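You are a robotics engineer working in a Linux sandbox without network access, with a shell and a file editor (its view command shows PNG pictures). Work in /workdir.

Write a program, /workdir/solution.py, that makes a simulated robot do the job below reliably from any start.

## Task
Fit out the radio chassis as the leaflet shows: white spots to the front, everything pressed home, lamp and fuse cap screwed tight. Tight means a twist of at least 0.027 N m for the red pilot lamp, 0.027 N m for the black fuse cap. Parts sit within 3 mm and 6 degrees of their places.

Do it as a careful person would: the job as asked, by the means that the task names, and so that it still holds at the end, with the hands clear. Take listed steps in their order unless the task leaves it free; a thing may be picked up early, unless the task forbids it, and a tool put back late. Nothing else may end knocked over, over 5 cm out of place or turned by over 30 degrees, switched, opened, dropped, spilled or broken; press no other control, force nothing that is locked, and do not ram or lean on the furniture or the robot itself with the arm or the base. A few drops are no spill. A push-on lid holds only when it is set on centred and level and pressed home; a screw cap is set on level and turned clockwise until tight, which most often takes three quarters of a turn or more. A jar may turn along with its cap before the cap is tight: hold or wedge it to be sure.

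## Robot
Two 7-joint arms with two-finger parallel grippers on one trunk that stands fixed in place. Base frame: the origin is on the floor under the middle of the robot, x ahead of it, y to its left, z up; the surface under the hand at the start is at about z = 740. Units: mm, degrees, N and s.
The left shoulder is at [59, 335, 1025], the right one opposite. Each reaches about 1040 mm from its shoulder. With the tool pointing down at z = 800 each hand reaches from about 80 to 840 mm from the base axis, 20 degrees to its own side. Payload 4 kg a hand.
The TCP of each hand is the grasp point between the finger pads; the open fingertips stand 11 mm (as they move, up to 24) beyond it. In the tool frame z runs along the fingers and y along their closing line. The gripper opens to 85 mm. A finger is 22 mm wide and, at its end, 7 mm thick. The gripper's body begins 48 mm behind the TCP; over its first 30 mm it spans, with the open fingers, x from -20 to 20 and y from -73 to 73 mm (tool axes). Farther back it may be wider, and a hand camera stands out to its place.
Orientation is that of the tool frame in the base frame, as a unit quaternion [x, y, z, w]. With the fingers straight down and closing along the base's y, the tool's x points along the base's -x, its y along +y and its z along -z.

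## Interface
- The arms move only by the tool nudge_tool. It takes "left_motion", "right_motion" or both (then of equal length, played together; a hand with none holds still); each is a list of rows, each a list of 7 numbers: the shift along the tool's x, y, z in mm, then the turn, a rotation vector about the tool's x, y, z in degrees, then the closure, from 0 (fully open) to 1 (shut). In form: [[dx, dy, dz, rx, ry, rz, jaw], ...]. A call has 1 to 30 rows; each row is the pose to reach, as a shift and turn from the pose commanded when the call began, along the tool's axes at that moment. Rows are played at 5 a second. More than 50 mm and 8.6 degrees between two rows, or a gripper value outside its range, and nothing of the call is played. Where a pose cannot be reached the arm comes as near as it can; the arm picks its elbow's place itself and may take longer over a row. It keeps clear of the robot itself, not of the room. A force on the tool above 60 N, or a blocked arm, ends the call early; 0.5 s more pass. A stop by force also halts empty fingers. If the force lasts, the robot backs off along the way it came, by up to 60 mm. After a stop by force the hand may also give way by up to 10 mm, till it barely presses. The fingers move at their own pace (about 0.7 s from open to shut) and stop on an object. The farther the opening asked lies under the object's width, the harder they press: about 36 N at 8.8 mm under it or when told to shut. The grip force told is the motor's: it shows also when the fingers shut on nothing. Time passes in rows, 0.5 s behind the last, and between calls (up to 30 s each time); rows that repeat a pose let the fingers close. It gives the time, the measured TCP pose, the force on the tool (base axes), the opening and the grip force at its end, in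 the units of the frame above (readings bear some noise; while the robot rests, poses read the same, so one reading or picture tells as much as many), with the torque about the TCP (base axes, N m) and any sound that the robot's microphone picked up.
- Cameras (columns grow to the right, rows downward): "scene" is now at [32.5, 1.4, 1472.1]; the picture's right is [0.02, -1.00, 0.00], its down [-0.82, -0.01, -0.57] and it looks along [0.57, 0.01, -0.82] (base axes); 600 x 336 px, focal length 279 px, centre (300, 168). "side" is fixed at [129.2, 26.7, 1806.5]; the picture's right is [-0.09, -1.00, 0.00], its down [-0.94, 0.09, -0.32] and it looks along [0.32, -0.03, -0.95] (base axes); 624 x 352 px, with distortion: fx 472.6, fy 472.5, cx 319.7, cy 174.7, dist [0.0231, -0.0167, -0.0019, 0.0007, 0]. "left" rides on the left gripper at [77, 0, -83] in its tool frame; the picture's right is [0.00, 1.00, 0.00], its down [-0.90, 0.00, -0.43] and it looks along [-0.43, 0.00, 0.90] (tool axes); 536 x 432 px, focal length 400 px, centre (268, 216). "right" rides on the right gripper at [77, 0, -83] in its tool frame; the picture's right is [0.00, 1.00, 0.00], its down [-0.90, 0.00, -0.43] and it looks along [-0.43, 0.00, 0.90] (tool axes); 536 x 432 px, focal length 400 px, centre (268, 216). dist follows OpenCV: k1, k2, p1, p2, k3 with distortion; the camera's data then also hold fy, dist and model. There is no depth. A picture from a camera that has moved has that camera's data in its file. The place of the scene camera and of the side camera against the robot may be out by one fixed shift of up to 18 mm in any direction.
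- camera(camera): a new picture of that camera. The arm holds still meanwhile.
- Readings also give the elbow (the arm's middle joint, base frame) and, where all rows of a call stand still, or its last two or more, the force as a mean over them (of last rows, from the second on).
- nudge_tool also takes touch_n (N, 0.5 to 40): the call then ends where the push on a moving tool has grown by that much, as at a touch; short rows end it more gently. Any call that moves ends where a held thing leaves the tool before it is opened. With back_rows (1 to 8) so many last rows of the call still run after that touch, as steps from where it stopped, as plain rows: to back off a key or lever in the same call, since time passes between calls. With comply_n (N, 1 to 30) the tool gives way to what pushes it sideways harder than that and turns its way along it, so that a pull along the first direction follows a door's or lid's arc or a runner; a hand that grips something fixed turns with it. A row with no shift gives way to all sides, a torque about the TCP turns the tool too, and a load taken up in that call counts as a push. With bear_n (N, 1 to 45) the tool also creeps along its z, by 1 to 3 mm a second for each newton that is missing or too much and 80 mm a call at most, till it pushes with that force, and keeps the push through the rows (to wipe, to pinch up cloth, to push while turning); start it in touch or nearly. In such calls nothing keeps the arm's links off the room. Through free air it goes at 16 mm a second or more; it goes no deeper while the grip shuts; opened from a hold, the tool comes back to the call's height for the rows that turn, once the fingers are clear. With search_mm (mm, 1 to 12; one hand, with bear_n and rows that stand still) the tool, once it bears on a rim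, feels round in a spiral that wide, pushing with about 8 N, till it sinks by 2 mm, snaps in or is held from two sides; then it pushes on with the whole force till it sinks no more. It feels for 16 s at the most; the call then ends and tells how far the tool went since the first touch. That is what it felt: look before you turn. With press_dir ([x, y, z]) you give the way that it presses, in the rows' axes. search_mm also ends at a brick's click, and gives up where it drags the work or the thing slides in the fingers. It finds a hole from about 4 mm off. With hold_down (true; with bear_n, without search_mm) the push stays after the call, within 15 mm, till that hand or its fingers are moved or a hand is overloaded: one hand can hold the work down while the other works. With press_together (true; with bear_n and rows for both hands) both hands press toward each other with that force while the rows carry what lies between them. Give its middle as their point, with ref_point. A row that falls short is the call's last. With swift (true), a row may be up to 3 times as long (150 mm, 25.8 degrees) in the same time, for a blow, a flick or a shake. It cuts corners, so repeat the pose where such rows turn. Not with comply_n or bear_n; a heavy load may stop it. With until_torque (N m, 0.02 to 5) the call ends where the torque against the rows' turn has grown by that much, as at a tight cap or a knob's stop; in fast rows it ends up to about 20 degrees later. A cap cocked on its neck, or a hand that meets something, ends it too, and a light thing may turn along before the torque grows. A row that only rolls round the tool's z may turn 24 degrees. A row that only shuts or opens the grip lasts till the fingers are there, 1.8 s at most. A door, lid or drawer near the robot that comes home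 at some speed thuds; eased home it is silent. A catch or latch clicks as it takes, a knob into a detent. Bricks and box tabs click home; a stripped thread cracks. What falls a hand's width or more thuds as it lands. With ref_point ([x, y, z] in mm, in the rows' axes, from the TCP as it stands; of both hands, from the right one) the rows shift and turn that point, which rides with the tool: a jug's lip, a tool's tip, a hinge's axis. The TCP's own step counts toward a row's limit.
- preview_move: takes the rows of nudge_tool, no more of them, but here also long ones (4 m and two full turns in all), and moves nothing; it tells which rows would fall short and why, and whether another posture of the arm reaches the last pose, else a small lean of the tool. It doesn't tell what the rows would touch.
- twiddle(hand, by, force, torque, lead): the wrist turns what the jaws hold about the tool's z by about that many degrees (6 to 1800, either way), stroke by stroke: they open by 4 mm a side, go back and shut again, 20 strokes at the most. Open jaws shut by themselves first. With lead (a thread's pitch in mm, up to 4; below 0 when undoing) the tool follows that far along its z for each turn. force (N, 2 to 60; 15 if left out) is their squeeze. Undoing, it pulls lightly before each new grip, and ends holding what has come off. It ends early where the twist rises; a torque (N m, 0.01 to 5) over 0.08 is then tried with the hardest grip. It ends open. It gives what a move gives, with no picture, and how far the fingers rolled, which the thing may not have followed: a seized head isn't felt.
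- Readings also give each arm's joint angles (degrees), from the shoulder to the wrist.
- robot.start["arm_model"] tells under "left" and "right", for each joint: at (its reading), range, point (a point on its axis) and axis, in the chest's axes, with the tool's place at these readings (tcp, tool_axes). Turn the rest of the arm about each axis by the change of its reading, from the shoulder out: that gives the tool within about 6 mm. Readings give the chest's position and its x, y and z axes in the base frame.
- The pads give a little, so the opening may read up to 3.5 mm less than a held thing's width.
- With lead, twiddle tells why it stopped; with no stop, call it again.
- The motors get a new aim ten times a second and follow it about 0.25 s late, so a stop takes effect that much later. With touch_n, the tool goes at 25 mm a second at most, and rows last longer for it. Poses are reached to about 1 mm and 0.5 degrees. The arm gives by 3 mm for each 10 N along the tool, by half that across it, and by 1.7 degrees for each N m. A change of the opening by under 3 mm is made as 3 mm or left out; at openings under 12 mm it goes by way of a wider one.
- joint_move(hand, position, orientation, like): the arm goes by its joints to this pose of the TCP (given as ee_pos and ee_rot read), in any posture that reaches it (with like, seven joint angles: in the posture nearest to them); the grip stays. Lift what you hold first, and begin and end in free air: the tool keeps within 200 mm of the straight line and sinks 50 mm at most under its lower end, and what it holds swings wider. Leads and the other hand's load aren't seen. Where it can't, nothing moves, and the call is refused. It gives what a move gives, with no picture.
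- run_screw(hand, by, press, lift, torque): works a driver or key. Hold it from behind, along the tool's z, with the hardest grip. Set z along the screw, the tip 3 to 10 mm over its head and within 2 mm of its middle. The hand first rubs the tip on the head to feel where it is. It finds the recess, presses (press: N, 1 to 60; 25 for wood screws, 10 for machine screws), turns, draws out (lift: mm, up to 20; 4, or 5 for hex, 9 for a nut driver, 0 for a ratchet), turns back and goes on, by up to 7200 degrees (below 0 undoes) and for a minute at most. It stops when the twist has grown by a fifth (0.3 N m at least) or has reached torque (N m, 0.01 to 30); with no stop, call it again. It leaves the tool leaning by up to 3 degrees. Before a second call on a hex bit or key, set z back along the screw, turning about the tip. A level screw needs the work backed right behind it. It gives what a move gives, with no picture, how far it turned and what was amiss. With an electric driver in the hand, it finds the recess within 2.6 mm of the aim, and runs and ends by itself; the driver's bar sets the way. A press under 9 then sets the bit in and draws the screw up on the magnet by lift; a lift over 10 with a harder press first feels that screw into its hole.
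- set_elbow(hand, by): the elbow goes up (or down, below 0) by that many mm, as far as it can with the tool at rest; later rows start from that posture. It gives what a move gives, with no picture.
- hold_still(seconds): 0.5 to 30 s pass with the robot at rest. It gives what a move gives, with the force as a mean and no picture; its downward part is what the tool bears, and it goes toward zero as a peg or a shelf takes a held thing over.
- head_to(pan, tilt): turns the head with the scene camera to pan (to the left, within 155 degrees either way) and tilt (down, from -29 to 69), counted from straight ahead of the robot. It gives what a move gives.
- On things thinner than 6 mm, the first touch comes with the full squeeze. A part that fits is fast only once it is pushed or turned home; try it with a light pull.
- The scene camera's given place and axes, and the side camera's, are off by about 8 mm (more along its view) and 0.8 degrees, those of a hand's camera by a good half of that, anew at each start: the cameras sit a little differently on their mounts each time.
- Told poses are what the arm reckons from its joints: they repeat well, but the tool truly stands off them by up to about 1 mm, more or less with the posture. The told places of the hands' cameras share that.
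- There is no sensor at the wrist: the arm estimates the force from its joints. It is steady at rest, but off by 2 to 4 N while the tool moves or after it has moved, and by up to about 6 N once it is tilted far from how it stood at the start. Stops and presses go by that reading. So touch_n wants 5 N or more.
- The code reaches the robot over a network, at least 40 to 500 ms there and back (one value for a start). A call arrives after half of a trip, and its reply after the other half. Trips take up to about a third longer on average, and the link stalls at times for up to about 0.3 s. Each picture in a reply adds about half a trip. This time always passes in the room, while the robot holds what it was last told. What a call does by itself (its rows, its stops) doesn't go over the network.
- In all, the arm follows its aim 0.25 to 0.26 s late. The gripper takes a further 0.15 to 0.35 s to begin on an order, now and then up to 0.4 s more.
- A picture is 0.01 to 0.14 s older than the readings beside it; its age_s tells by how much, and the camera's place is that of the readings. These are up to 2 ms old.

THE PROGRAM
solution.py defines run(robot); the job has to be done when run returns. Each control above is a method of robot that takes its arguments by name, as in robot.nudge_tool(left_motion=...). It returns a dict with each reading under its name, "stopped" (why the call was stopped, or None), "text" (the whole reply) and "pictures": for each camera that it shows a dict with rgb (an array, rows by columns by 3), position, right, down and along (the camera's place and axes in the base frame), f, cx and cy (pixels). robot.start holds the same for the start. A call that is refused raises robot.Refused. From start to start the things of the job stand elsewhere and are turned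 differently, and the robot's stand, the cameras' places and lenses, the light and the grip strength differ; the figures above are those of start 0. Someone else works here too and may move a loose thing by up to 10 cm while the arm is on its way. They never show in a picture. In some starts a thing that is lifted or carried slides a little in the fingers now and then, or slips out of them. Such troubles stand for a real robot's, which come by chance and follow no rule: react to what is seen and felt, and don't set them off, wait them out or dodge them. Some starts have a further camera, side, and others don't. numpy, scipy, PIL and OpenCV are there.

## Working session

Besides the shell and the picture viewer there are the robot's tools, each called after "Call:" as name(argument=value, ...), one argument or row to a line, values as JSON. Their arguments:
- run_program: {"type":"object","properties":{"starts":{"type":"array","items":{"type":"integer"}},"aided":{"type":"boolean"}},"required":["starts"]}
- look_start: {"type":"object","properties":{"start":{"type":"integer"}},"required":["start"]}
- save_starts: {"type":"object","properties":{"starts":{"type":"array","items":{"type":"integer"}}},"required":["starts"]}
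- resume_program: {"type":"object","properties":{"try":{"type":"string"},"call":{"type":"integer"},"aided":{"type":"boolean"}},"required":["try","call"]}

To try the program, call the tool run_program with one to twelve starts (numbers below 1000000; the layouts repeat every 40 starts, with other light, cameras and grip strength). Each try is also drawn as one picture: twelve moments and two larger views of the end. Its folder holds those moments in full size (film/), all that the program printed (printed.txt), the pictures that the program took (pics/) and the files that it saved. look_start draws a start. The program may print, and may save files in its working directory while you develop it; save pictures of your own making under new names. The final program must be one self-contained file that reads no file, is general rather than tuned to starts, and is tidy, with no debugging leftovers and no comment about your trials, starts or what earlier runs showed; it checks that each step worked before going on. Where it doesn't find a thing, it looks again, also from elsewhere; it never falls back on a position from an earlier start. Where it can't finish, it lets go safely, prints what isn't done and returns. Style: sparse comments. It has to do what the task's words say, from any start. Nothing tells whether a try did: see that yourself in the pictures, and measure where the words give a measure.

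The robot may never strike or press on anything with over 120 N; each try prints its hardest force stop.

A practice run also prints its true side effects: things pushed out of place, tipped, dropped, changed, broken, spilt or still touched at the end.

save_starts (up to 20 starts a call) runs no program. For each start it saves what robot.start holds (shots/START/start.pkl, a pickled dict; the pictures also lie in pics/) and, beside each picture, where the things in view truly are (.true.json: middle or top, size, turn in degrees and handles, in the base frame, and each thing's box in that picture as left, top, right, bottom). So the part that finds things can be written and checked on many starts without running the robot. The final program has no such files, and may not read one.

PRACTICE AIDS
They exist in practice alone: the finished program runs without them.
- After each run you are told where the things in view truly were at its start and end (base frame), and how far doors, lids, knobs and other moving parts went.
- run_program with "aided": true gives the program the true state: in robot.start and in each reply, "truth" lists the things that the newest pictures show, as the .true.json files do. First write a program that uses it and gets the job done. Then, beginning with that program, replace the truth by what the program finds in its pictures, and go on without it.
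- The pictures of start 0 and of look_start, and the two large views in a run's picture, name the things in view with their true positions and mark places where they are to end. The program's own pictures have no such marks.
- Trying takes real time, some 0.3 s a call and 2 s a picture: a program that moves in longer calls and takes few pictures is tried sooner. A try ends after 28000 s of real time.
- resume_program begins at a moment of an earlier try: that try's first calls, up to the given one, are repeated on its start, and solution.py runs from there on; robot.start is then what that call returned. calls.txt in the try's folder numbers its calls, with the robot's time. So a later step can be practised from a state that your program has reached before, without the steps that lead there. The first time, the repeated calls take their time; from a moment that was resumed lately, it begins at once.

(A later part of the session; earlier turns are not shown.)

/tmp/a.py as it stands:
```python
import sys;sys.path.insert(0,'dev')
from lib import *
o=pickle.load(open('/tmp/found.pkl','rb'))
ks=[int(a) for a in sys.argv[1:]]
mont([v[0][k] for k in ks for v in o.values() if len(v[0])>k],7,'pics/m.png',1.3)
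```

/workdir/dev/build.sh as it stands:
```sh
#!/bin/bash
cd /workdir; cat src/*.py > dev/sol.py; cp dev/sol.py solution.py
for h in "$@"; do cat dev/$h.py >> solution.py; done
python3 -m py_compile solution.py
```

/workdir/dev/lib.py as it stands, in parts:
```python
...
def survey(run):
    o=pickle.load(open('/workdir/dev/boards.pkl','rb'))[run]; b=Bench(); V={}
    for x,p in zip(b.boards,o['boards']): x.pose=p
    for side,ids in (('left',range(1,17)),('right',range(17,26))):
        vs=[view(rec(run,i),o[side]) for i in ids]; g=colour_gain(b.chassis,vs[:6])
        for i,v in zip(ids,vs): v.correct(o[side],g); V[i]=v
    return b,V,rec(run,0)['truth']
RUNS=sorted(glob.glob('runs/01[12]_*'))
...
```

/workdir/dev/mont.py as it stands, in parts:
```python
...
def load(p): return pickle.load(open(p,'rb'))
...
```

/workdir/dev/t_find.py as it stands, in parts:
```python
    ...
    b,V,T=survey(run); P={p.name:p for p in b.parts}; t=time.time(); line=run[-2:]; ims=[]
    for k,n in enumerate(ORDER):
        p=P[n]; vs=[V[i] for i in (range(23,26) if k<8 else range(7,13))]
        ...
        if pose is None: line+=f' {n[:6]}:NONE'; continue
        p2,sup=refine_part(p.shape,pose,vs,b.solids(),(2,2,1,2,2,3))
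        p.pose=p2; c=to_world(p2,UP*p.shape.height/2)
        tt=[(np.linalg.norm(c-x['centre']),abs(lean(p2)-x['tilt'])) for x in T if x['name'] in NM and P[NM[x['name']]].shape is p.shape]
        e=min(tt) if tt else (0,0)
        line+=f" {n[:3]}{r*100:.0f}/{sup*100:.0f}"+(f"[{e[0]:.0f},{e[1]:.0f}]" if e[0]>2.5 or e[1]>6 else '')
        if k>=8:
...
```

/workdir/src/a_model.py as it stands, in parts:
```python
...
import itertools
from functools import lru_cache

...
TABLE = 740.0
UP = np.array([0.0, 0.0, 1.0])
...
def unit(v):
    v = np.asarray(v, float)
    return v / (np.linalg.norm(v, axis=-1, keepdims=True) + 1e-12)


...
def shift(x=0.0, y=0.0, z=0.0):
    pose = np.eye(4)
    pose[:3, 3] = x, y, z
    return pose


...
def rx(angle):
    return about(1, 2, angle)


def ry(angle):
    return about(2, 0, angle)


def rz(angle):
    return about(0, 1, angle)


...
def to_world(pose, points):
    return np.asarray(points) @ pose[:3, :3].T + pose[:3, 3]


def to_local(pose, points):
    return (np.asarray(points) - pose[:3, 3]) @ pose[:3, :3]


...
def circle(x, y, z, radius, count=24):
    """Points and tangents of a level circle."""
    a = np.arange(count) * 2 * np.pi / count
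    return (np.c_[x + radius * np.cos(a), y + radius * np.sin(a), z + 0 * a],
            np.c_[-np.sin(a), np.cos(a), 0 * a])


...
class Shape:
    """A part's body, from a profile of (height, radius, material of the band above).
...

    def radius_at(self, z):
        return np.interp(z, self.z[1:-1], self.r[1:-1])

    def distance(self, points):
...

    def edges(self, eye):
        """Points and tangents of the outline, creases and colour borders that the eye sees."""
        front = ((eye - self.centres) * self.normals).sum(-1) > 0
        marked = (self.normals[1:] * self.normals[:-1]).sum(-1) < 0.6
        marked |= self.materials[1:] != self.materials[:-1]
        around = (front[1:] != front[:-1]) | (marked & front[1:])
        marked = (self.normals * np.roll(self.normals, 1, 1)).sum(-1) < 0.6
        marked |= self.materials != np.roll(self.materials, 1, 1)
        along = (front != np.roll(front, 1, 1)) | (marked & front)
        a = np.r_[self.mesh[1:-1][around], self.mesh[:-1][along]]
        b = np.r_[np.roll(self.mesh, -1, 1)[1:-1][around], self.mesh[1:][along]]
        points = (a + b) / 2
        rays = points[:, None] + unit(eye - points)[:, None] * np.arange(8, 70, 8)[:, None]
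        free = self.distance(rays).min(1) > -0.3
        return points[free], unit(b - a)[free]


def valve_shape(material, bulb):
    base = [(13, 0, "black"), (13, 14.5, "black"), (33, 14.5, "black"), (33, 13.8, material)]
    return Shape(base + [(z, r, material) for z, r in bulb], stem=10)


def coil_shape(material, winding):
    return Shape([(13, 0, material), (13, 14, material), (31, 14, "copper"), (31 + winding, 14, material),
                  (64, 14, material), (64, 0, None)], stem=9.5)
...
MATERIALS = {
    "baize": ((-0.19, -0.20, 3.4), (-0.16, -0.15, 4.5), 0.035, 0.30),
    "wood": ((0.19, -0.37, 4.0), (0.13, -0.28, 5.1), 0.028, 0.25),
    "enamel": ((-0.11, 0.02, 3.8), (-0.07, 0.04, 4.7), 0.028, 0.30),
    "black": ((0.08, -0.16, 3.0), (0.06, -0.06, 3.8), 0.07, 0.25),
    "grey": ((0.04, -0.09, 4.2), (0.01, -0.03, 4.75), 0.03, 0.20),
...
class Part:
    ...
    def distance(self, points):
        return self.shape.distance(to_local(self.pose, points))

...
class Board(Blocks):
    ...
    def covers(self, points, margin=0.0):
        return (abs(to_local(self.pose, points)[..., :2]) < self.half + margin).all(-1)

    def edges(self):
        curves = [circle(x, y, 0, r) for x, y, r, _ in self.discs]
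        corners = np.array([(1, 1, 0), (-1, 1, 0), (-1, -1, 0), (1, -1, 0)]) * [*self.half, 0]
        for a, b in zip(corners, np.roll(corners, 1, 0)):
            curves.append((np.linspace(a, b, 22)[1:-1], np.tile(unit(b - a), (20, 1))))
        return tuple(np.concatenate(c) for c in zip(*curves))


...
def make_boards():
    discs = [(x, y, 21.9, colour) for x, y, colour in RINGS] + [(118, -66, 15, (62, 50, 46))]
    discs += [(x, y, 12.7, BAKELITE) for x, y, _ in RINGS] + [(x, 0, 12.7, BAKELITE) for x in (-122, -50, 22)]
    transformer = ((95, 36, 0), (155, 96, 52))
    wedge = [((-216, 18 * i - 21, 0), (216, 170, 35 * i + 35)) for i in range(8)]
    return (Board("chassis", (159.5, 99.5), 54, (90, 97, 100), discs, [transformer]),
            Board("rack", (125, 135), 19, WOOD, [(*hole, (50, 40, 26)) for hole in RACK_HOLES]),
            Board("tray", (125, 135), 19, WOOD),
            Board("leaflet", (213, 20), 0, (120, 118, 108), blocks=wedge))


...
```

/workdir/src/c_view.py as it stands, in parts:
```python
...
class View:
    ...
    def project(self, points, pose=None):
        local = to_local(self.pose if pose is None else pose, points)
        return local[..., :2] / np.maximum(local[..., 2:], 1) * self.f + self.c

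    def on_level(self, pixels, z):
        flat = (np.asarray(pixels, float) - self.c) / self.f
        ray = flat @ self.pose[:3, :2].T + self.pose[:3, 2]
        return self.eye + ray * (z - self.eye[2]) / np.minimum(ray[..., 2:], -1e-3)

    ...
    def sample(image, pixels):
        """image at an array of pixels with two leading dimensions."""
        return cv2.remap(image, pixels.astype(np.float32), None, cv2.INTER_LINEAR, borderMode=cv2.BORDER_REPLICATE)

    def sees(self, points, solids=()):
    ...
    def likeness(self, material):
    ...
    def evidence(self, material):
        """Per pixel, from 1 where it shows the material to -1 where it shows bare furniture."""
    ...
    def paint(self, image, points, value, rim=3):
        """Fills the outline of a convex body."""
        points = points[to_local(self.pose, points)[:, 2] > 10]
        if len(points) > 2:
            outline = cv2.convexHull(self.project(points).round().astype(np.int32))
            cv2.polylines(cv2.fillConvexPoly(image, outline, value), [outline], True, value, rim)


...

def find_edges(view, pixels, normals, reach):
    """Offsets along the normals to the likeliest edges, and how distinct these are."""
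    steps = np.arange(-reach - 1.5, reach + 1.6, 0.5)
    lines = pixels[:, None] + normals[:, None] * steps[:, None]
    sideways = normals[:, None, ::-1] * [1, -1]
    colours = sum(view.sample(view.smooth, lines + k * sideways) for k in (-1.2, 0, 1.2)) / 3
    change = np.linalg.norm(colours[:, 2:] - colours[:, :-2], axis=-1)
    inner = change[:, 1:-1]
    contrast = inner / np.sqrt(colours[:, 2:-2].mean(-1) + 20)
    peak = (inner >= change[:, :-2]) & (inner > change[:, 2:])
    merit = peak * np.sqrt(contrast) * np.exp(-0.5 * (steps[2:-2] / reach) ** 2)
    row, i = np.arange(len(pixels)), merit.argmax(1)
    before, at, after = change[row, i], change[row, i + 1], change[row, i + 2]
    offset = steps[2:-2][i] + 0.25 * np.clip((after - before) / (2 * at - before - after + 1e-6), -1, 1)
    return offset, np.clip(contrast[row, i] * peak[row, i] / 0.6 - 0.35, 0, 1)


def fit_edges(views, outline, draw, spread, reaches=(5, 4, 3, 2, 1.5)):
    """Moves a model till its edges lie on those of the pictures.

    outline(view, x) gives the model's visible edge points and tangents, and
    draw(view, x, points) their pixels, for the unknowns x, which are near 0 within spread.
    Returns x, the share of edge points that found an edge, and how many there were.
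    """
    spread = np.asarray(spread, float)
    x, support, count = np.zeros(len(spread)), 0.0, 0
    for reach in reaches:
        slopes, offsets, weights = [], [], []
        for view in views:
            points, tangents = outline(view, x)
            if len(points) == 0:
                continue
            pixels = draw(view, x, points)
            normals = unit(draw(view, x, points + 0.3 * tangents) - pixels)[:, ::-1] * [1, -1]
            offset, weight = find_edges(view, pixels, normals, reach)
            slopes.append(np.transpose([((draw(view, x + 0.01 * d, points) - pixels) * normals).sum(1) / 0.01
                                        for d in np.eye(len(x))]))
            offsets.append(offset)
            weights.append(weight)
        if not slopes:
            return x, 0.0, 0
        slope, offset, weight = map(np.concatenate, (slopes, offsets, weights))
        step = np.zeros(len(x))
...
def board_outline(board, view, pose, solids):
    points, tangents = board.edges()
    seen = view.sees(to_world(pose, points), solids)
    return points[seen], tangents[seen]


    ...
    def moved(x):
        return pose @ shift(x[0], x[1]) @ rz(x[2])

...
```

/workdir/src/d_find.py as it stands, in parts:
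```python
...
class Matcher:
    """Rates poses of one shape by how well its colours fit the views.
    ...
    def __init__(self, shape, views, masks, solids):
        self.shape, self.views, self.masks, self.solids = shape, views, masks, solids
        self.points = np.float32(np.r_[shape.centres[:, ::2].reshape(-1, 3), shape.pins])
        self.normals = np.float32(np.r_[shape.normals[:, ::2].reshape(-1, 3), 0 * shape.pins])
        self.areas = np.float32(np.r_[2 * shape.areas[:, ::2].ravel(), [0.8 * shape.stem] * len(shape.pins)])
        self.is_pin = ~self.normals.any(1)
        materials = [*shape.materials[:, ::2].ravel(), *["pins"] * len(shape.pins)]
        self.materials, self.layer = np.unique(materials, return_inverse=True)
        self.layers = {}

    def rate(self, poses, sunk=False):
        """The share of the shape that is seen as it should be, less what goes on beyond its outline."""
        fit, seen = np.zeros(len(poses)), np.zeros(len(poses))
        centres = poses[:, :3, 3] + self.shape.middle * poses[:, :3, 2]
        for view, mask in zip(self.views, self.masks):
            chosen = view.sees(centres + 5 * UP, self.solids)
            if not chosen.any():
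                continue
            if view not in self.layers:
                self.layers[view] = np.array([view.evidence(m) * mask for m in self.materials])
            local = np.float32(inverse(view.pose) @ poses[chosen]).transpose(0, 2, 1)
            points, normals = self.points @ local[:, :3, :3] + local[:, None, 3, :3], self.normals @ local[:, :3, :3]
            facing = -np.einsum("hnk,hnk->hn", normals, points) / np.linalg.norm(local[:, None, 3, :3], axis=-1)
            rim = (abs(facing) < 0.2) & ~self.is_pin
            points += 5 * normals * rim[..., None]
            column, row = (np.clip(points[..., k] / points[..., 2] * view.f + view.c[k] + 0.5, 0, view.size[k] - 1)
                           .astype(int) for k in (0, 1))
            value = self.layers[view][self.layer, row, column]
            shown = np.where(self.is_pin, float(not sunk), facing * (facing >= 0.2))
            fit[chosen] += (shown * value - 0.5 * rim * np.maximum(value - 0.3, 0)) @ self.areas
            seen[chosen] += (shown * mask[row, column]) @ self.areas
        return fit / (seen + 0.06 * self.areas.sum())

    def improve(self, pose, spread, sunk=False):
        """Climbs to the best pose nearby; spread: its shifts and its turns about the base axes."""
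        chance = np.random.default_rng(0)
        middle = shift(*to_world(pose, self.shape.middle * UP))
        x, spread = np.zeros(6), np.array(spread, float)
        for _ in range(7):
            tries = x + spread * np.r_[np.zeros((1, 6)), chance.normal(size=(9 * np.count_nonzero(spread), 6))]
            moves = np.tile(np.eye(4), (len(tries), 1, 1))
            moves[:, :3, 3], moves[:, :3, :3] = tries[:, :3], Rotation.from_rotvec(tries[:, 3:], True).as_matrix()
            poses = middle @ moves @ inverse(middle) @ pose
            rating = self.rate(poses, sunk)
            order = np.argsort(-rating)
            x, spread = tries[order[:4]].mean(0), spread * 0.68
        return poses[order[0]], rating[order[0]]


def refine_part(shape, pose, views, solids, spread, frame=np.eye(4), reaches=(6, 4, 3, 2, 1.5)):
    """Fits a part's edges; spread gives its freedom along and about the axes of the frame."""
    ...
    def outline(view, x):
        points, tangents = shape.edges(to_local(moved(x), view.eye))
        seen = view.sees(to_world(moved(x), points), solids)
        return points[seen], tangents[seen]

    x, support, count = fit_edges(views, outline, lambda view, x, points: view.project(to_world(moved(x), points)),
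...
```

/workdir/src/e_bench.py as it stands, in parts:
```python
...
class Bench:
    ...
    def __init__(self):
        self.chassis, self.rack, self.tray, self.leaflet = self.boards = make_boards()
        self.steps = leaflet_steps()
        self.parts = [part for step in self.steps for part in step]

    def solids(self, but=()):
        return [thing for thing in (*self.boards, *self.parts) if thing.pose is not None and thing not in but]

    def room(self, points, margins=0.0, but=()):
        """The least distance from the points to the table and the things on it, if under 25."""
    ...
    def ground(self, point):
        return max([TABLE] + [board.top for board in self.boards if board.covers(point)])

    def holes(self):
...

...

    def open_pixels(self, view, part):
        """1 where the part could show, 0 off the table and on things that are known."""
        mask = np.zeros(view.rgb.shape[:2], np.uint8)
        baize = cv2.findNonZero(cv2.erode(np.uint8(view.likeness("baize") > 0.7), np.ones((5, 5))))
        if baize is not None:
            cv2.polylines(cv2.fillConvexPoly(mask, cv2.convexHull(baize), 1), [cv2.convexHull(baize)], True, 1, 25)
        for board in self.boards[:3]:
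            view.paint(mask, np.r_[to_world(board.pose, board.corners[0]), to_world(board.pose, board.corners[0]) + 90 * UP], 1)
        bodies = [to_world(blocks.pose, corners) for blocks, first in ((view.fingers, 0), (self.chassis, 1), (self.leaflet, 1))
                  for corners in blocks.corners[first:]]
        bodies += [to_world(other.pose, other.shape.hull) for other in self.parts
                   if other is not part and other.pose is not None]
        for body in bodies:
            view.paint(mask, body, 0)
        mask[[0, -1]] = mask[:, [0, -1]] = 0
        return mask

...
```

View /workdir/pics/m.png

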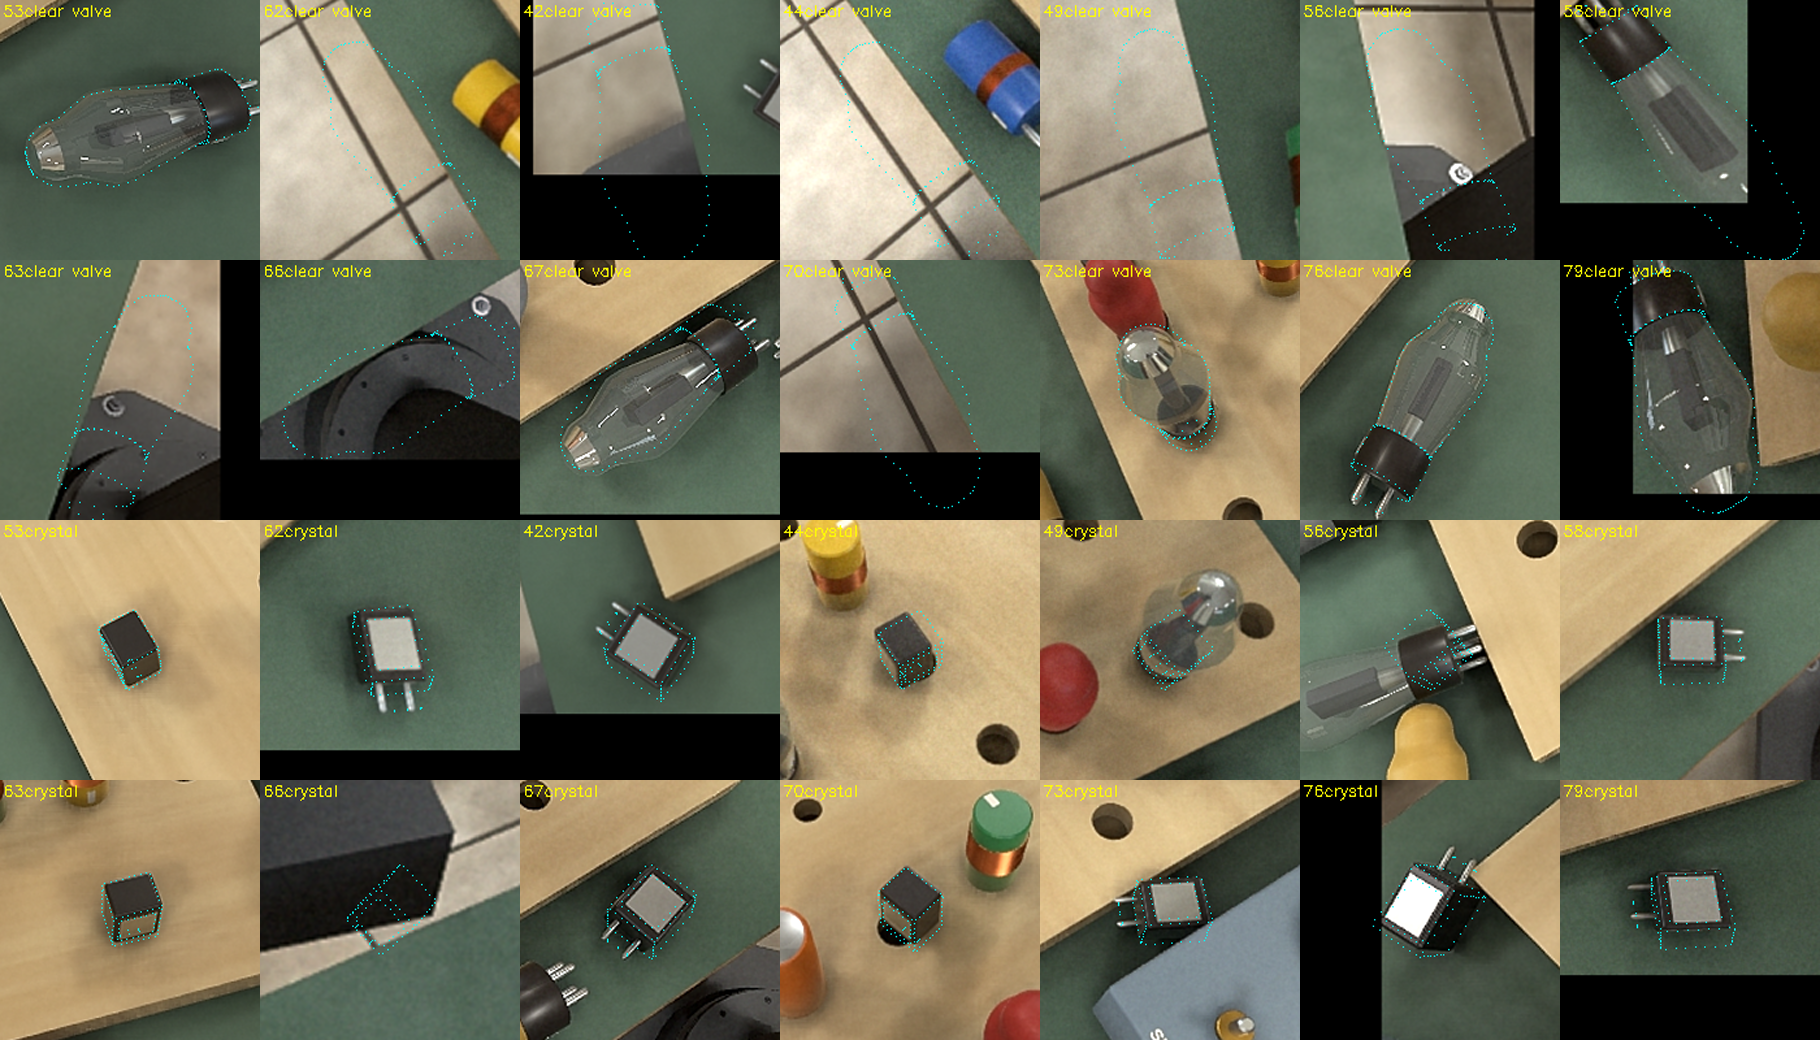

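```bash
cd /workdir && python3 - <<'EOF'
p='src/a_model.py'; s=open(p).read()
a=s.index('    def edges(self, eye):'); b=s.index('def valve_shape')
s=s[:a]+'''    def edges(self, eye):
        """The outline, creases and colour borders that the eye sees.

        Returns points, tangents that run anticlockwise round the face beside them, and its material.
        """
        front = ((eye - self.centres) * self.normals).sum(-1) > 0
        beside = np.roll(self.mesh, -1, 1)
        corners = self.mesh[:-1], beside[:-1], beside[1:], self.mesh[1:], self.mesh[:-1]
        found = []
        for k, (by, axis) in enumerate(((1, 0), (-1, 1), (-1, 0), (1, 1))):
            crease = (self.normals * np.roll(self.normals, by, axis)).sum(-1) < 0.6
            border = self.materials != np.roll(self.materials, by, axis)
            chosen = front & (~np.roll(front, by, axis) | (by > 0) & (crease | border))
            chosen &= np.linalg.norm(corners[k + 1] - corners[k], axis=-1) > 0.3
            inner = np.roll(front, by, axis) & ~border
            found.append((corners[k][chosen], corners[k + 1][chosen], np.where(inner, "", self.materials)[chosen]))
        a, b, materials = map(np.concatenate, zip(*found))
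        points = (a + b) / 2
        rays = points[:, None] + unit(eye - points)[:, None] * np.arange(8, 70, 8)[:, None]
        free = self.distance(rays).min(1) > -0.3
        return points[free], unit(b - a)[free], materials[free]


'''+s[b:]
s=s.replace('''        return tuple(np.concatenate(c) for c in zip(*curves))
''','''        points, tangents = map(np.concatenate, zip(*curves))
        return points, tangents, np.full(len(points), "")
''')
s=s.replace('"baize": ((-0.19, -0.20, 3.4)','"baize": ((-0.18, -0.20, 3.1)')
open(p,'w').write(s)

p='src/c_view.py'; s=open(p).read()
s=s.replace('def find_edges(view, pixels, normals, reach):','def find_edges(view, pixels, normals, materials, reach):')
s=s.replace('''    row, i = np.arange(len(pixels)), merit.argmax(1)
''','''    for material in set(materials) & set(MATERIALS):
        own = view.sample(view.likeness(material), lines[materials == material])
        own = np.pad(own, ((0, 0), (3, 3)), "edge")
        merit[materials == material] *= 1 + 0.7 * (own[:, :-10] - own[:, 10:])
    row, i = np.arange(len(pixels)), merit.argmax(1)
''')
s=s.replace("            points, tangents = outline(view, x)\n","            points, tangents, materials = outline(view, x)\n")
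s=s.replace("[:, ::-1] * [1, -1]\n            offset, weight = find_edges(view, pixels, normals, reach)","[:, ::-1] * [-1, 1]\n            offset, weight = find_edges(view, pixels, normals, materials, reach)")
s=s.replace('''    points, tangents = board.edges()
    seen = view.sees(to_world(pose, points), solids)
    return points[seen], tangents[seen]
''','''    edges = board.edges()
    seen = view.sees(to_world(pose, edges[0]), solids)
    return [column[seen] for column in edges]
''').replace("gives the model's visible edge points and tangents, and","gives the model's visible edges, as Shape.edges does, and")
open(p,'w').write(s)

p='src/d_find.py'; s=open(p).read()
s=s.replace('''        points, tangents = shape.edges(to_local(moved(x), view.eye))
        seen = view.sees(to_world(moved(x), points), solids)
        return points[seen], tangents[seen]
''','''        edges = shape.edges(to_local(moved(x), view.eye))
        seen = view.sees(to_world(moved(x), edges[0]), solids)
        return [column[seen] for column in edges]
''').replace("seen[chosen] += (shown * mask[row, column]) @ self.areas","seen[chosen] += (shown * (0.3 + 0.7 * mask[row, column])) @ self.areas")
open(p,'w').write(s)

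p='src/e_bench.py'; s=open(p).read()
s=s[:s.index('    def open_pixels(')]
s=s.replace('''for part in step]
''','''for part in step]
        self.table = np.zeros((0, 1, 2), np.float32)
''')
s+='''    def add_table(self, view):
        """Widens the table's known outline by the baize that the view shows."""
        baize = cv2.findNonZero(cv2.erode(np.uint8(view.likeness("baize") > 0.85), np.ones((7, 7))))
        if baize is not None:
            points = np.float32(view.on_level(baize[::7], TABLE)[..., :2])
            points = points[np.linalg.norm(points[:, 0] - view.eye[:2], axis=-1) < 600]
            self.table = cv2.convexHull(np.r_[self.table, points]) if len(points) else self.table

    def on_table(self, point, margin=0.0):
        return cv2.pointPolygonTest(self.table, (float(point[0]), float(point[1])), True) > margin

    def matcher(self, part, views):
        bodies = [to_world(board.pose, corners) for board in (self.chassis, self.leaflet) for corners in board.corners[1:]]
        bodies += [to_world(other.pose, other.shape.hull) for other in self.parts
                   if other is not part and other.pose is not None]
        masks = [np.pad(np.ones(view.size[::-1] - 2, np.uint8), 1) for view in views]
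        for view, mask in zip(views, masks):
            for body in (*bodies, *to_world(view.fingers.pose, view.fingers.corners)):
                view.paint(mask, body, 0)
        return Matcher(part.shape, views, masks, [self.chassis])

    def resting_poses(self, part, view, pixel):
        """Ways in which the part could rest on the ray through a pixel, as (poses, sunk in a hole)."""
        shape = part.shape
        length = shape.height - shape.base
        upright = [rz(spin) for spin in (range(0, 180, 15) if shape.depth else [0])]
        lying = [rz(turn) @ rx(90) @ shift(z=slide * length) for turn in range(0, 360, 24) for slide in (-0.3, 0, 0.3)]
        rests = [(shape.depth or shape.radius_at(shape.middle), lying, False), (shape.middle, upright, False)]
        if shape.depth:
            rests.append((shape.radius, [pose @ rz(90) for pose in lying[1::3]], False))
        if shape.height < 80:
            rests.append((length / 2, [pose @ rx(180) for pose in upright], False))
        if shape.stem:
            rests.append((length / 2, upright, True))
        for (height, turns, sunk), level in itertools.product(rests, {board.top for board in self.boards}):
            for seen_at in {height, height + round(abs(turns[0][2, 2])) * length / 2}:
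                centre = view.on_level(pixel, level + seen_at) + (height - seen_at) * UP
                if sunk and part.kind == "plug":
                    hole = min(self.holes(), key=lambda hole: np.linalg.norm(hole - centre)) + height * UP
                    centre, possible = hole, np.linalg.norm(hole - centre) < 25
                else:
                    possible = self.tray.covers(centre) if sunk else self.on_table(centre, -5)
                if possible and self.ground(centre) == level:
                    yield shift(*centre) @ np.array(turns) @ shift(z=-shape.middle), sunk

    def guesses(self, part, matcher, near, reach):
        """The likeliest resting poses at the patches of the part's colour, as (pose, sunk)."""
        rated = {}
        for view, mask in zip(matcher.views, matcher.masks):
            patches = cv2.medianBlur(np.uint8(view.evidence(part.colour) * mask > 0.4), 3)
            _, _, sizes, pixels = cv2.connectedComponentsWithStats(patches)
            within = np.linalg.norm((view.on_level(pixels, TABLE + 35) - near)[:, :2], axis=1) < reach
            for i in [i for i in np.argsort(-sizes[:, 4]) if i and within[i] and sizes[i, 4] > 35][:10]:
                for poses, sunk in self.resting_poses(part, view, pixels[i]):
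                    place = (*(poses[0, :3, 3] // 6), len(poses))
                    if place not in rated:
                        rating = matcher.rate(poses, sunk)
                        rated[place] = rating.max(), poses[rating.argmax()], sunk
        best = []
        for _, pose, sunk in sorted(rated.values(), key=lambda guess: -guess[0]):
            if len(best) < 7 and all(np.linalg.norm(pose - other) > 9 for other, _ in best):
                best.append((pose, sunk))
        return best

    def can_lean(self, part, pose):
        body = to_world(pose, part.shape.hull)
        upper = body[body[:, 2] > self.ground(to_world(pose, part.shape.middle * UP)) + 9]
        return len(upper) == 0 or self.room(upper, but=[part]) < 6 or self.chassis.covers(body).any()

    def recognise(self, part, views, near, reach):
        """The best pose of the part within reach of a point, and its merit from 0 to 1."""
        shape, matcher = part.shape, self.matcher(part, views)
        tries = [(*matcher.improve(pose, (1.5, 1.5, 0, 0, 0, 5) if sunk else (5, 5, 0, 0, 0, 12), sunk), sunk)
                 for pose, sunk in self.guesses(part, matcher, near, reach)]
        tries.sort(key=lambda result: -result[1])
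        results = [(0.0, None)]

        def judge(pose, sunk, free):
            spread = (2, 2, 2, 4, 4, 4) if free else (2, 2, 0.3, 0.6, 0.6, 4)
            pose, support = refine_part(shape, pose, views, self.solids([part]), spread)
            rating = matcher.rate(pose[None], sunk)[0]
            usual = -0.04 if free else 0.03 * (sunk + pose[2, 2] * (2 if part.kind == "push" else 0.5))
            results.append((np.sqrt(max(rating, 0) * support) + usual, pose))

        for rank, (pose, rating, sunk) in enumerate(tries[:5]):
            if rating < 0.6 * tries[0][1]:
                break
            poses = [pose]
            if rank < 2 and not sunk:
                poses.append(pose @ shift(z=2 * shape.middle) @ ry(180))
            for pose in poses:
                judge(pose, sunk, False)
                if rank < 3 and not sunk and self.can_lean(part, pose):
                    judge(matcher.improve(pose, (3, 3, 5, 12, 12, 6))[0], False, True)
        merit, pose = max(results, key=lambda result: result[0])
        return pose, merit
'''
open(p,'w').write(s)
s=open('dev/t_find.py').read()
s=s.replace("        p2,sup=refine_part(p.shape,pose,vs,b.solids(),(2,2,1,2,2,3))\n","        p2=pose\n").replace("/{sup*100:.0f}","").replace("    for k,n in","    for i in [*range(1,13),*range(17,26)]: b.add_table(V[i])\n    for k,n in")
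open('dev/t_find.py','w').write(s)
EOF
dev/build.sh; python3 dev/t_find.py
```

```text
53 can68 can66 can64 tun76 vol74 ton70 pil64 fus54[357,0] red87 blu77 gre76 yel82 gol71 cap85 gre70 cle66 cry71 8.5
62 can70 can64 can61 tun65 vol72 ton66 pil61 fus66 red66 blu72 gre74 yel78 gol67 cap76 gre70 cle52 cry57 8.0
42 can70 can66 can64 tun72 vol75 ton73 pil67 fus81 red80 blu76 gre75 yel75 gol81 cap89 gre65 cle54 cry65 8.0
44 can62 can61 can56 tun71 vol67 ton66 pil62 fus65 red72 blu81 gre64 yel76 gol77[3,2] cap80 gre65 cle51 cry60 8.9
49 can68 can67 can65 tun57 vol78 ton71 pil64 fus73 red69 blu81 gre72 yel76 gol82 cap82 gre67 cle33 cry71 9.5
56 can70 can69 can63 tun72 vol75 ton69 pil64 fus67 red85 blu79 gre77 yel82 gol78 cap81 gre77 cle54 cry66 9.0
58 can69 can67 can65 tun66 vol75 ton72[3,0] pil60 fus73 red70 blu83 gre74 yel84 gol69 cap82 gre64 cle61 cry65 9.2
63 can74 can69 can69 tun40 vol72 ton70 pil62 fus71 red74 blu85[3,0] gre77 yel79 gol72[3,0] cap89 gre70 cle49 cry72 8.6
66 can71 can68 can65 tun67 vol71 ton69 pil60 fus66 red82 blu80 gre81 yel76 gol82 cap81 gre66 cle53 cry59[14,36] 8.6
67 can68 can68 can63 tun63 vol77 ton74 pil66 fus71 red85 blu84 gre82 yel78 gol83 cap82 gre68 cle53 cry74 8.9
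70 can66 can64 can63 tun56 vol73 ton72 pil63 fus57 red72 blu84 gre77 yel83 gol72 cap83 gre67 cle63 cry59 8.8
73 can68 can66 can65 tun70 vol70 ton70 pil67 fus67 red69 blu77 gre75 yel78 gol82 cap82 gre67 cle55 cry70 8.4
76 can74 can74 can66 tun52 vol75 ton73 pil72 fus75 red82 blu77 gre79 yel82 gol72 cap53[459,60] gre70 cle69 cry61[4,1] 8.7
79 can70 can70 can65 tun65 vol74 ton71 pil67[3,0] fus74 red83[3,2] blu76 gre75 yel78 gol68[3,0] cap82 gre74 cle67 cry66[3,0] 9.5
```

```bash
cd /workdir && python3 - <<'EOF'
p='src/e_bench.py'; s=open(p).read()
a=s.index('    def resting_poses('); b=s.index('    def guesses(')
s=s[:a]+'''    def resting_poses(self, part, view, pixel):
        """Ways in which the part could rest on the ray through a pixel, as (poses, manner)."""
        for (manner, poses, anchors), level in itertools.product(part.shape.rests, {b.top for b in self.boards}):
            for anchor in anchors:
                place = view.on_level(pixel, level + anchor) - anchor * UP
                possible = self.on_table(place, -5)
                if manner == "leaning":
                    possible &= any(board.covers(place, 30) and board.top > level for board in self.boards)
                elif manner == "sunk" and part.kind == "plug":
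                    hole = min(self.holes(), key=lambda hole: np.linalg.norm(hole - place))
                    place, possible = hole, np.linalg.norm(hole - place) < 25
                elif manner == "sunk":
                    possible = self.tray.covers(place)
                if possible and self.ground(place) == level:
                    yield shift(*place) @ poses, manner

'''+s[b:]
s=s.replace("as (pose, sunk).","as (pose, manner).").replace("for poses, sunk in self.resting_poses","for poses, manner in self.resting_poses")
s=s.replace('''                    place = (*(poses[0, :3, 3] // 6), len(poses))''','''                    place = (*(poses[0, :3, 3] // 6), len(poses), manner)''')
s=s.replace('''                        rating = matcher.rate(poses, sunk)
                        rated[place] = rating.max(), poses[rating.argmax()], sunk''','''                        rating = matcher.rate(poses, manner)
                        rated[place] = rating.max(), poses[rating.argmax()], manner''')
s=s.replace("for _, pose, sunk in sorted","for _, pose, manner in sorted").replace("best.append((pose, sunk))","best.append((pose, manner))")
a=s.index('    def recognise(')
s=s[:a]+'''    def recognise(self, part, views, near, reach):
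        """The best pose of the part within reach of a point, and its merit from 0 to 1."""
        shape, matcher = part.shape, self.matcher(part, views)
        tries = [(*matcher.improve(pose, manner), manner) for pose, manner in self.guesses(part, matcher, near, reach)]
        tries.sort(key=lambda result: -result[1])
        finalists = [(pose, manner) for pose, rating, manner in tries[:5] if rating > 0.6 * tries[0][1]]
        finalists += [(pose @ shift(z=2 * shape.middle) @ ry(180), manner) for pose, manner in finalists[:2] if manner != "sunk"]
        finalists += [(matcher.improve(pose, "leaning")[0], "leaning") for pose, manner in finalists[:2]
                      if manner == "level" and self.can_lean(part, pose)]
        best = None, 0.0
        for pose, manner in finalists:
            spread = (2, 2, 2, 4, 4, 4) if manner == "leaning" else (2, 2, 0.3, 0.6, 0.6, 4)
            pose, support = refine_part(shape, pose, views, self.solids([part]), spread)
            merit = np.sqrt(max(matcher.rate(pose[None], manner)[0], 0) * support)
            merit += {"sunk": 0.04, "level": 0.05 * pose[2, 2] * (part.kind == "push"), "leaning": -0.04}[manner]
            if merit > best[1] and (manner != "leaning" or self.can_lean(part, pose)):
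                best = pose, merit
        return best
'''
open(p,'w').write(s)

p='src/d_find.py'; s=open(p).read()
s=s.replace("def rate(self, poses, sunk=False):","def rate(self, poses, manner):").replace("float(not sunk)",'manner != "sunk"')
s=s.replace('''    def improve(self, pose, spread, sunk=False):
        """Climbs to the best pose nearby; spread: its shifts and its turns about the base axes."""
''','''    def improve(self, pose, manner):
        """Climbs to the best pose nearby."""
        spread = {"sunk": (1.5, 1.5, 0, 0, 0, 5), "level": (5, 5, 0, 0, 0, 12), "leaning": (4, 4, 4, 11, 11, 9)}[manner]
''').replace("self.rate(poses, sunk)","self.rate(poses, manner)")
s=s.replace("            points += 5 * normals * rim[..., None]","            points += normals * (rim * self.beyond)[..., None]").replace("0.5 * rim * np.max","0.8 * rim * np.max")
s=s.replace("        self.layers = {}\n","        self.beyond = np.float32(4 + 4 * (np.arange(len(self.points)) % 3))\n        self.layers = {}\n")
open(p,'w').write(s)

p='src/a_model.py'; s=open(p).read()
s=s.replace('''    def radius_at(self, z):''','''    @cached_property
    def rests(self):
        """Ways to rest on a level at the origin, as (manner, poses, heights at which its colour may be centred)."""
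        ways = [("level", rx(0)), ("level", rx(90)), ("leaning", rx(35)), ("leaning", rx(70)), ("leaning", rx(110))]
        ways += [("level", rx(180))] * int(self.height < 80) + [("sunk", rx(0))] * bool(self.stem)
        ways += [("level", rx(90) @ rz(90))] * bool(self.depth)
        rests = []
        for manner, turn in ways:
            pose, upright = turn @ shift(z=-self.middle), abs(turn[2, 2]) > 0.99
            heights = to_world(pose, self.mesh if manner == "sunk" else self.hull)[..., 2]
            spins = range(0, 360, 24) if not upright else range(0, 180, 15) if self.depth else [0]
            slides = [0] if upright else np.array([-0.3, 0, 0.3]) * (self.height - self.base)
            poses = [shift(z=-heights.min()) @ rz(spin) @ shift(y=slide) @ pose for spin in spins for slide in slides]
            rests.append((manner, np.array(poses), [-heights.min(), np.ptp(heights)][:1 + upright]))
        return rests

    def radius_at(self, z):''').replace("from functools import lru_cache","from functools import cached_property, lru_cache")
s=s.replace('''    transformer = ((95, 36, 0), (155, 96, 52))
''','''    posts = [(x, -68, 4, 16) for x in (-122, -60, -4)] + [(56, -68, 8.5, 11), (138, -12, 8.5, 11)]
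    fittings = [((95, 30, 0), (155, 100, 52))] + [((x - r, y - r, 0), (x + r, y + r, h)) for x, y, r, h in posts]
''').replace("discs, [transformer])","discs, fittings)")
open(p,'w').write(s)
EOF
dev/build.sh; python3 dev/t_find.py; cat > /tmp/b.py <<'EOF'
import sys;sys.path.insert(0,'dev')
from lib import *
o=pickle.load(open('/tmp/found.pkl','rb'))
for run in RUNS[::2]+['runs/012_start63']:
    b,V,T=survey(run); p=o[run][1]['tuning knob']; g=to_world(p,circle(0,0,18,11)[0])[None]
    print(run[-2:],[np.median(V[i].sample(V[i].chroma,V[i].project(g))[0],0) for i in (23,24,25) if V[i].sees(g).all()])
EOF
python3 /tmp/b.py; python3 /tmp/a.py 7 8
```

```text
53 can67 can65 can61 tun74 vol72 ton68 pil63 fus53[357,0] red86 blu77 gre76 yel82 gol70 cap84 gre70 cle63 cry70 9.6
62 can69 can62 can61 tun63 vol72 ton66 pil61 fus65 red65 blu71 gre74 yel78 gol67 cap76 gre71 cle49 cry57 9.9
42 can69 can64 can63 tun71 vol74 ton72 pil66 fus79 red79 blu75 gre74 yel75 gol82 cap89 gre65 cle52 cry66 9.3
44 can62 can61 can55 tun68 vol68 ton64 pil62 fus64 red72 blu81 gre63 yel77 gol77[3,2] cap81 gre65 cle52 cry55[11,180] 9.9
49 can67 can66 can64 tun53 vol77 ton70 pil64 fus72 red68 blu81 gre72 yel75 gol84 cap82 gre66 cle50 cry71 11.0
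56 can69 can68 can63 tun69 vol74 ton69 pil64 fus67 red84 blu79 gre76 yel82 gol76 cap81 gre76 cle52 cry59[11,180] 9.7
58 can68 can67 can66 tun64 vol74 ton71[3,0] pil59[11,180] fus71 red69 blu83 gre74 yel84 gol68 cap82 gre64 cle58 cry64 10.2
63 can73 can69 can68 tun35 vol71 ton70 pil62 fus70 red72 blu85[3,0] gre77 yel80 gol71[3,0] cap89 gre69 cle48 cry71 9.3
66 can70 can67 can64 tun65 vol69 ton68 pil62 fus65 red80 blu78 gre81 yel75 gol81 cap80 gre65 cle50 cry58[14,37] 9.4
67 can68 can67 can62 tun59 vol76 ton73 pil65 fus71 red85 blu84 gre82 yel79 gol83 cap82 gre68 cle62 cry74 10.3
70 can65 can63 can61 tun53 vol72 ton71 pil63 fus56 red72 blu84 gre76 yel83 gol71 cap82 gre67 cle61 cry43 9.5
73 can68 can66 can64 tun67 vol69 ton69 pil65 fus66 red69 blu76 gre75 yel78 gol83 cap82 gre67 cle53 cry67 9.2
76 can73 can72 can65 tun49 vol74 ton73 pil71 fus74 red83 blu77 gre79 yel81 gol72 cap72 gre70 cle66 cry65[3,10] 9.3
79 can70 can68 can64 tun62 vol73 ton70 pil66[3,0] fus72 red85[3,2] blu75 gre75 yel79 gol68[3,0] cap81 gre75 cle65 cry66[3,0] 9.9
53 [array([ 0.06, -0.23,  5.24], dtype=float32), array([ 0.07, -0.23,  5.26], dtype=float32), array([ 0.07, -0.23,  5.32], dtype=float32)]
42 [array([ 0.07, -0.23,  5.28], dtype=float32), array([ 0.07, -0.23,  5.25], dtype=float32)]
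49 [array([ 0.08, -0.25,  5.2 ], dtype=float32), array([ 0.08, -0.25,  5.2 ], dtype=float32), array([ 0.09, -0.25,  5.2 ], dtype=float32)]
58 [array([ 0.08, -0.24,  5.18], dtype=float32), array([ 0.08, -0.24,  5.31], dtype=float32), array([ 0.08, -0.24,  5.28], dtype=float32)]
66 [array([ 0.07, -0.25,  5.27], dtype=float32), array([ 0.07, -0.24,  5.3 ], dtype=float32)]
70 [array([ 0.09, -0.24,  5.09], dtype=float32), array([ 0.09, -0.25,  5.12], dtype=float32), array([ 0.09, -0.24,  5.29], dtype=float32)]
76 [array([ 0.09, -0.26,  5.22], dtype=float32), array([ 0.09, -0.25,  5.18], dtype=float32), array([ 0.09, -0.25,  5.25], dtype=float32)]
63 [array([ 0.09, -0.27,  5.13], dtype=float32), array([ 0.09, -0.27,  5.12], dtype=float32), array([ 0.09, -0.27,  5.05], dtype=float32)]
```

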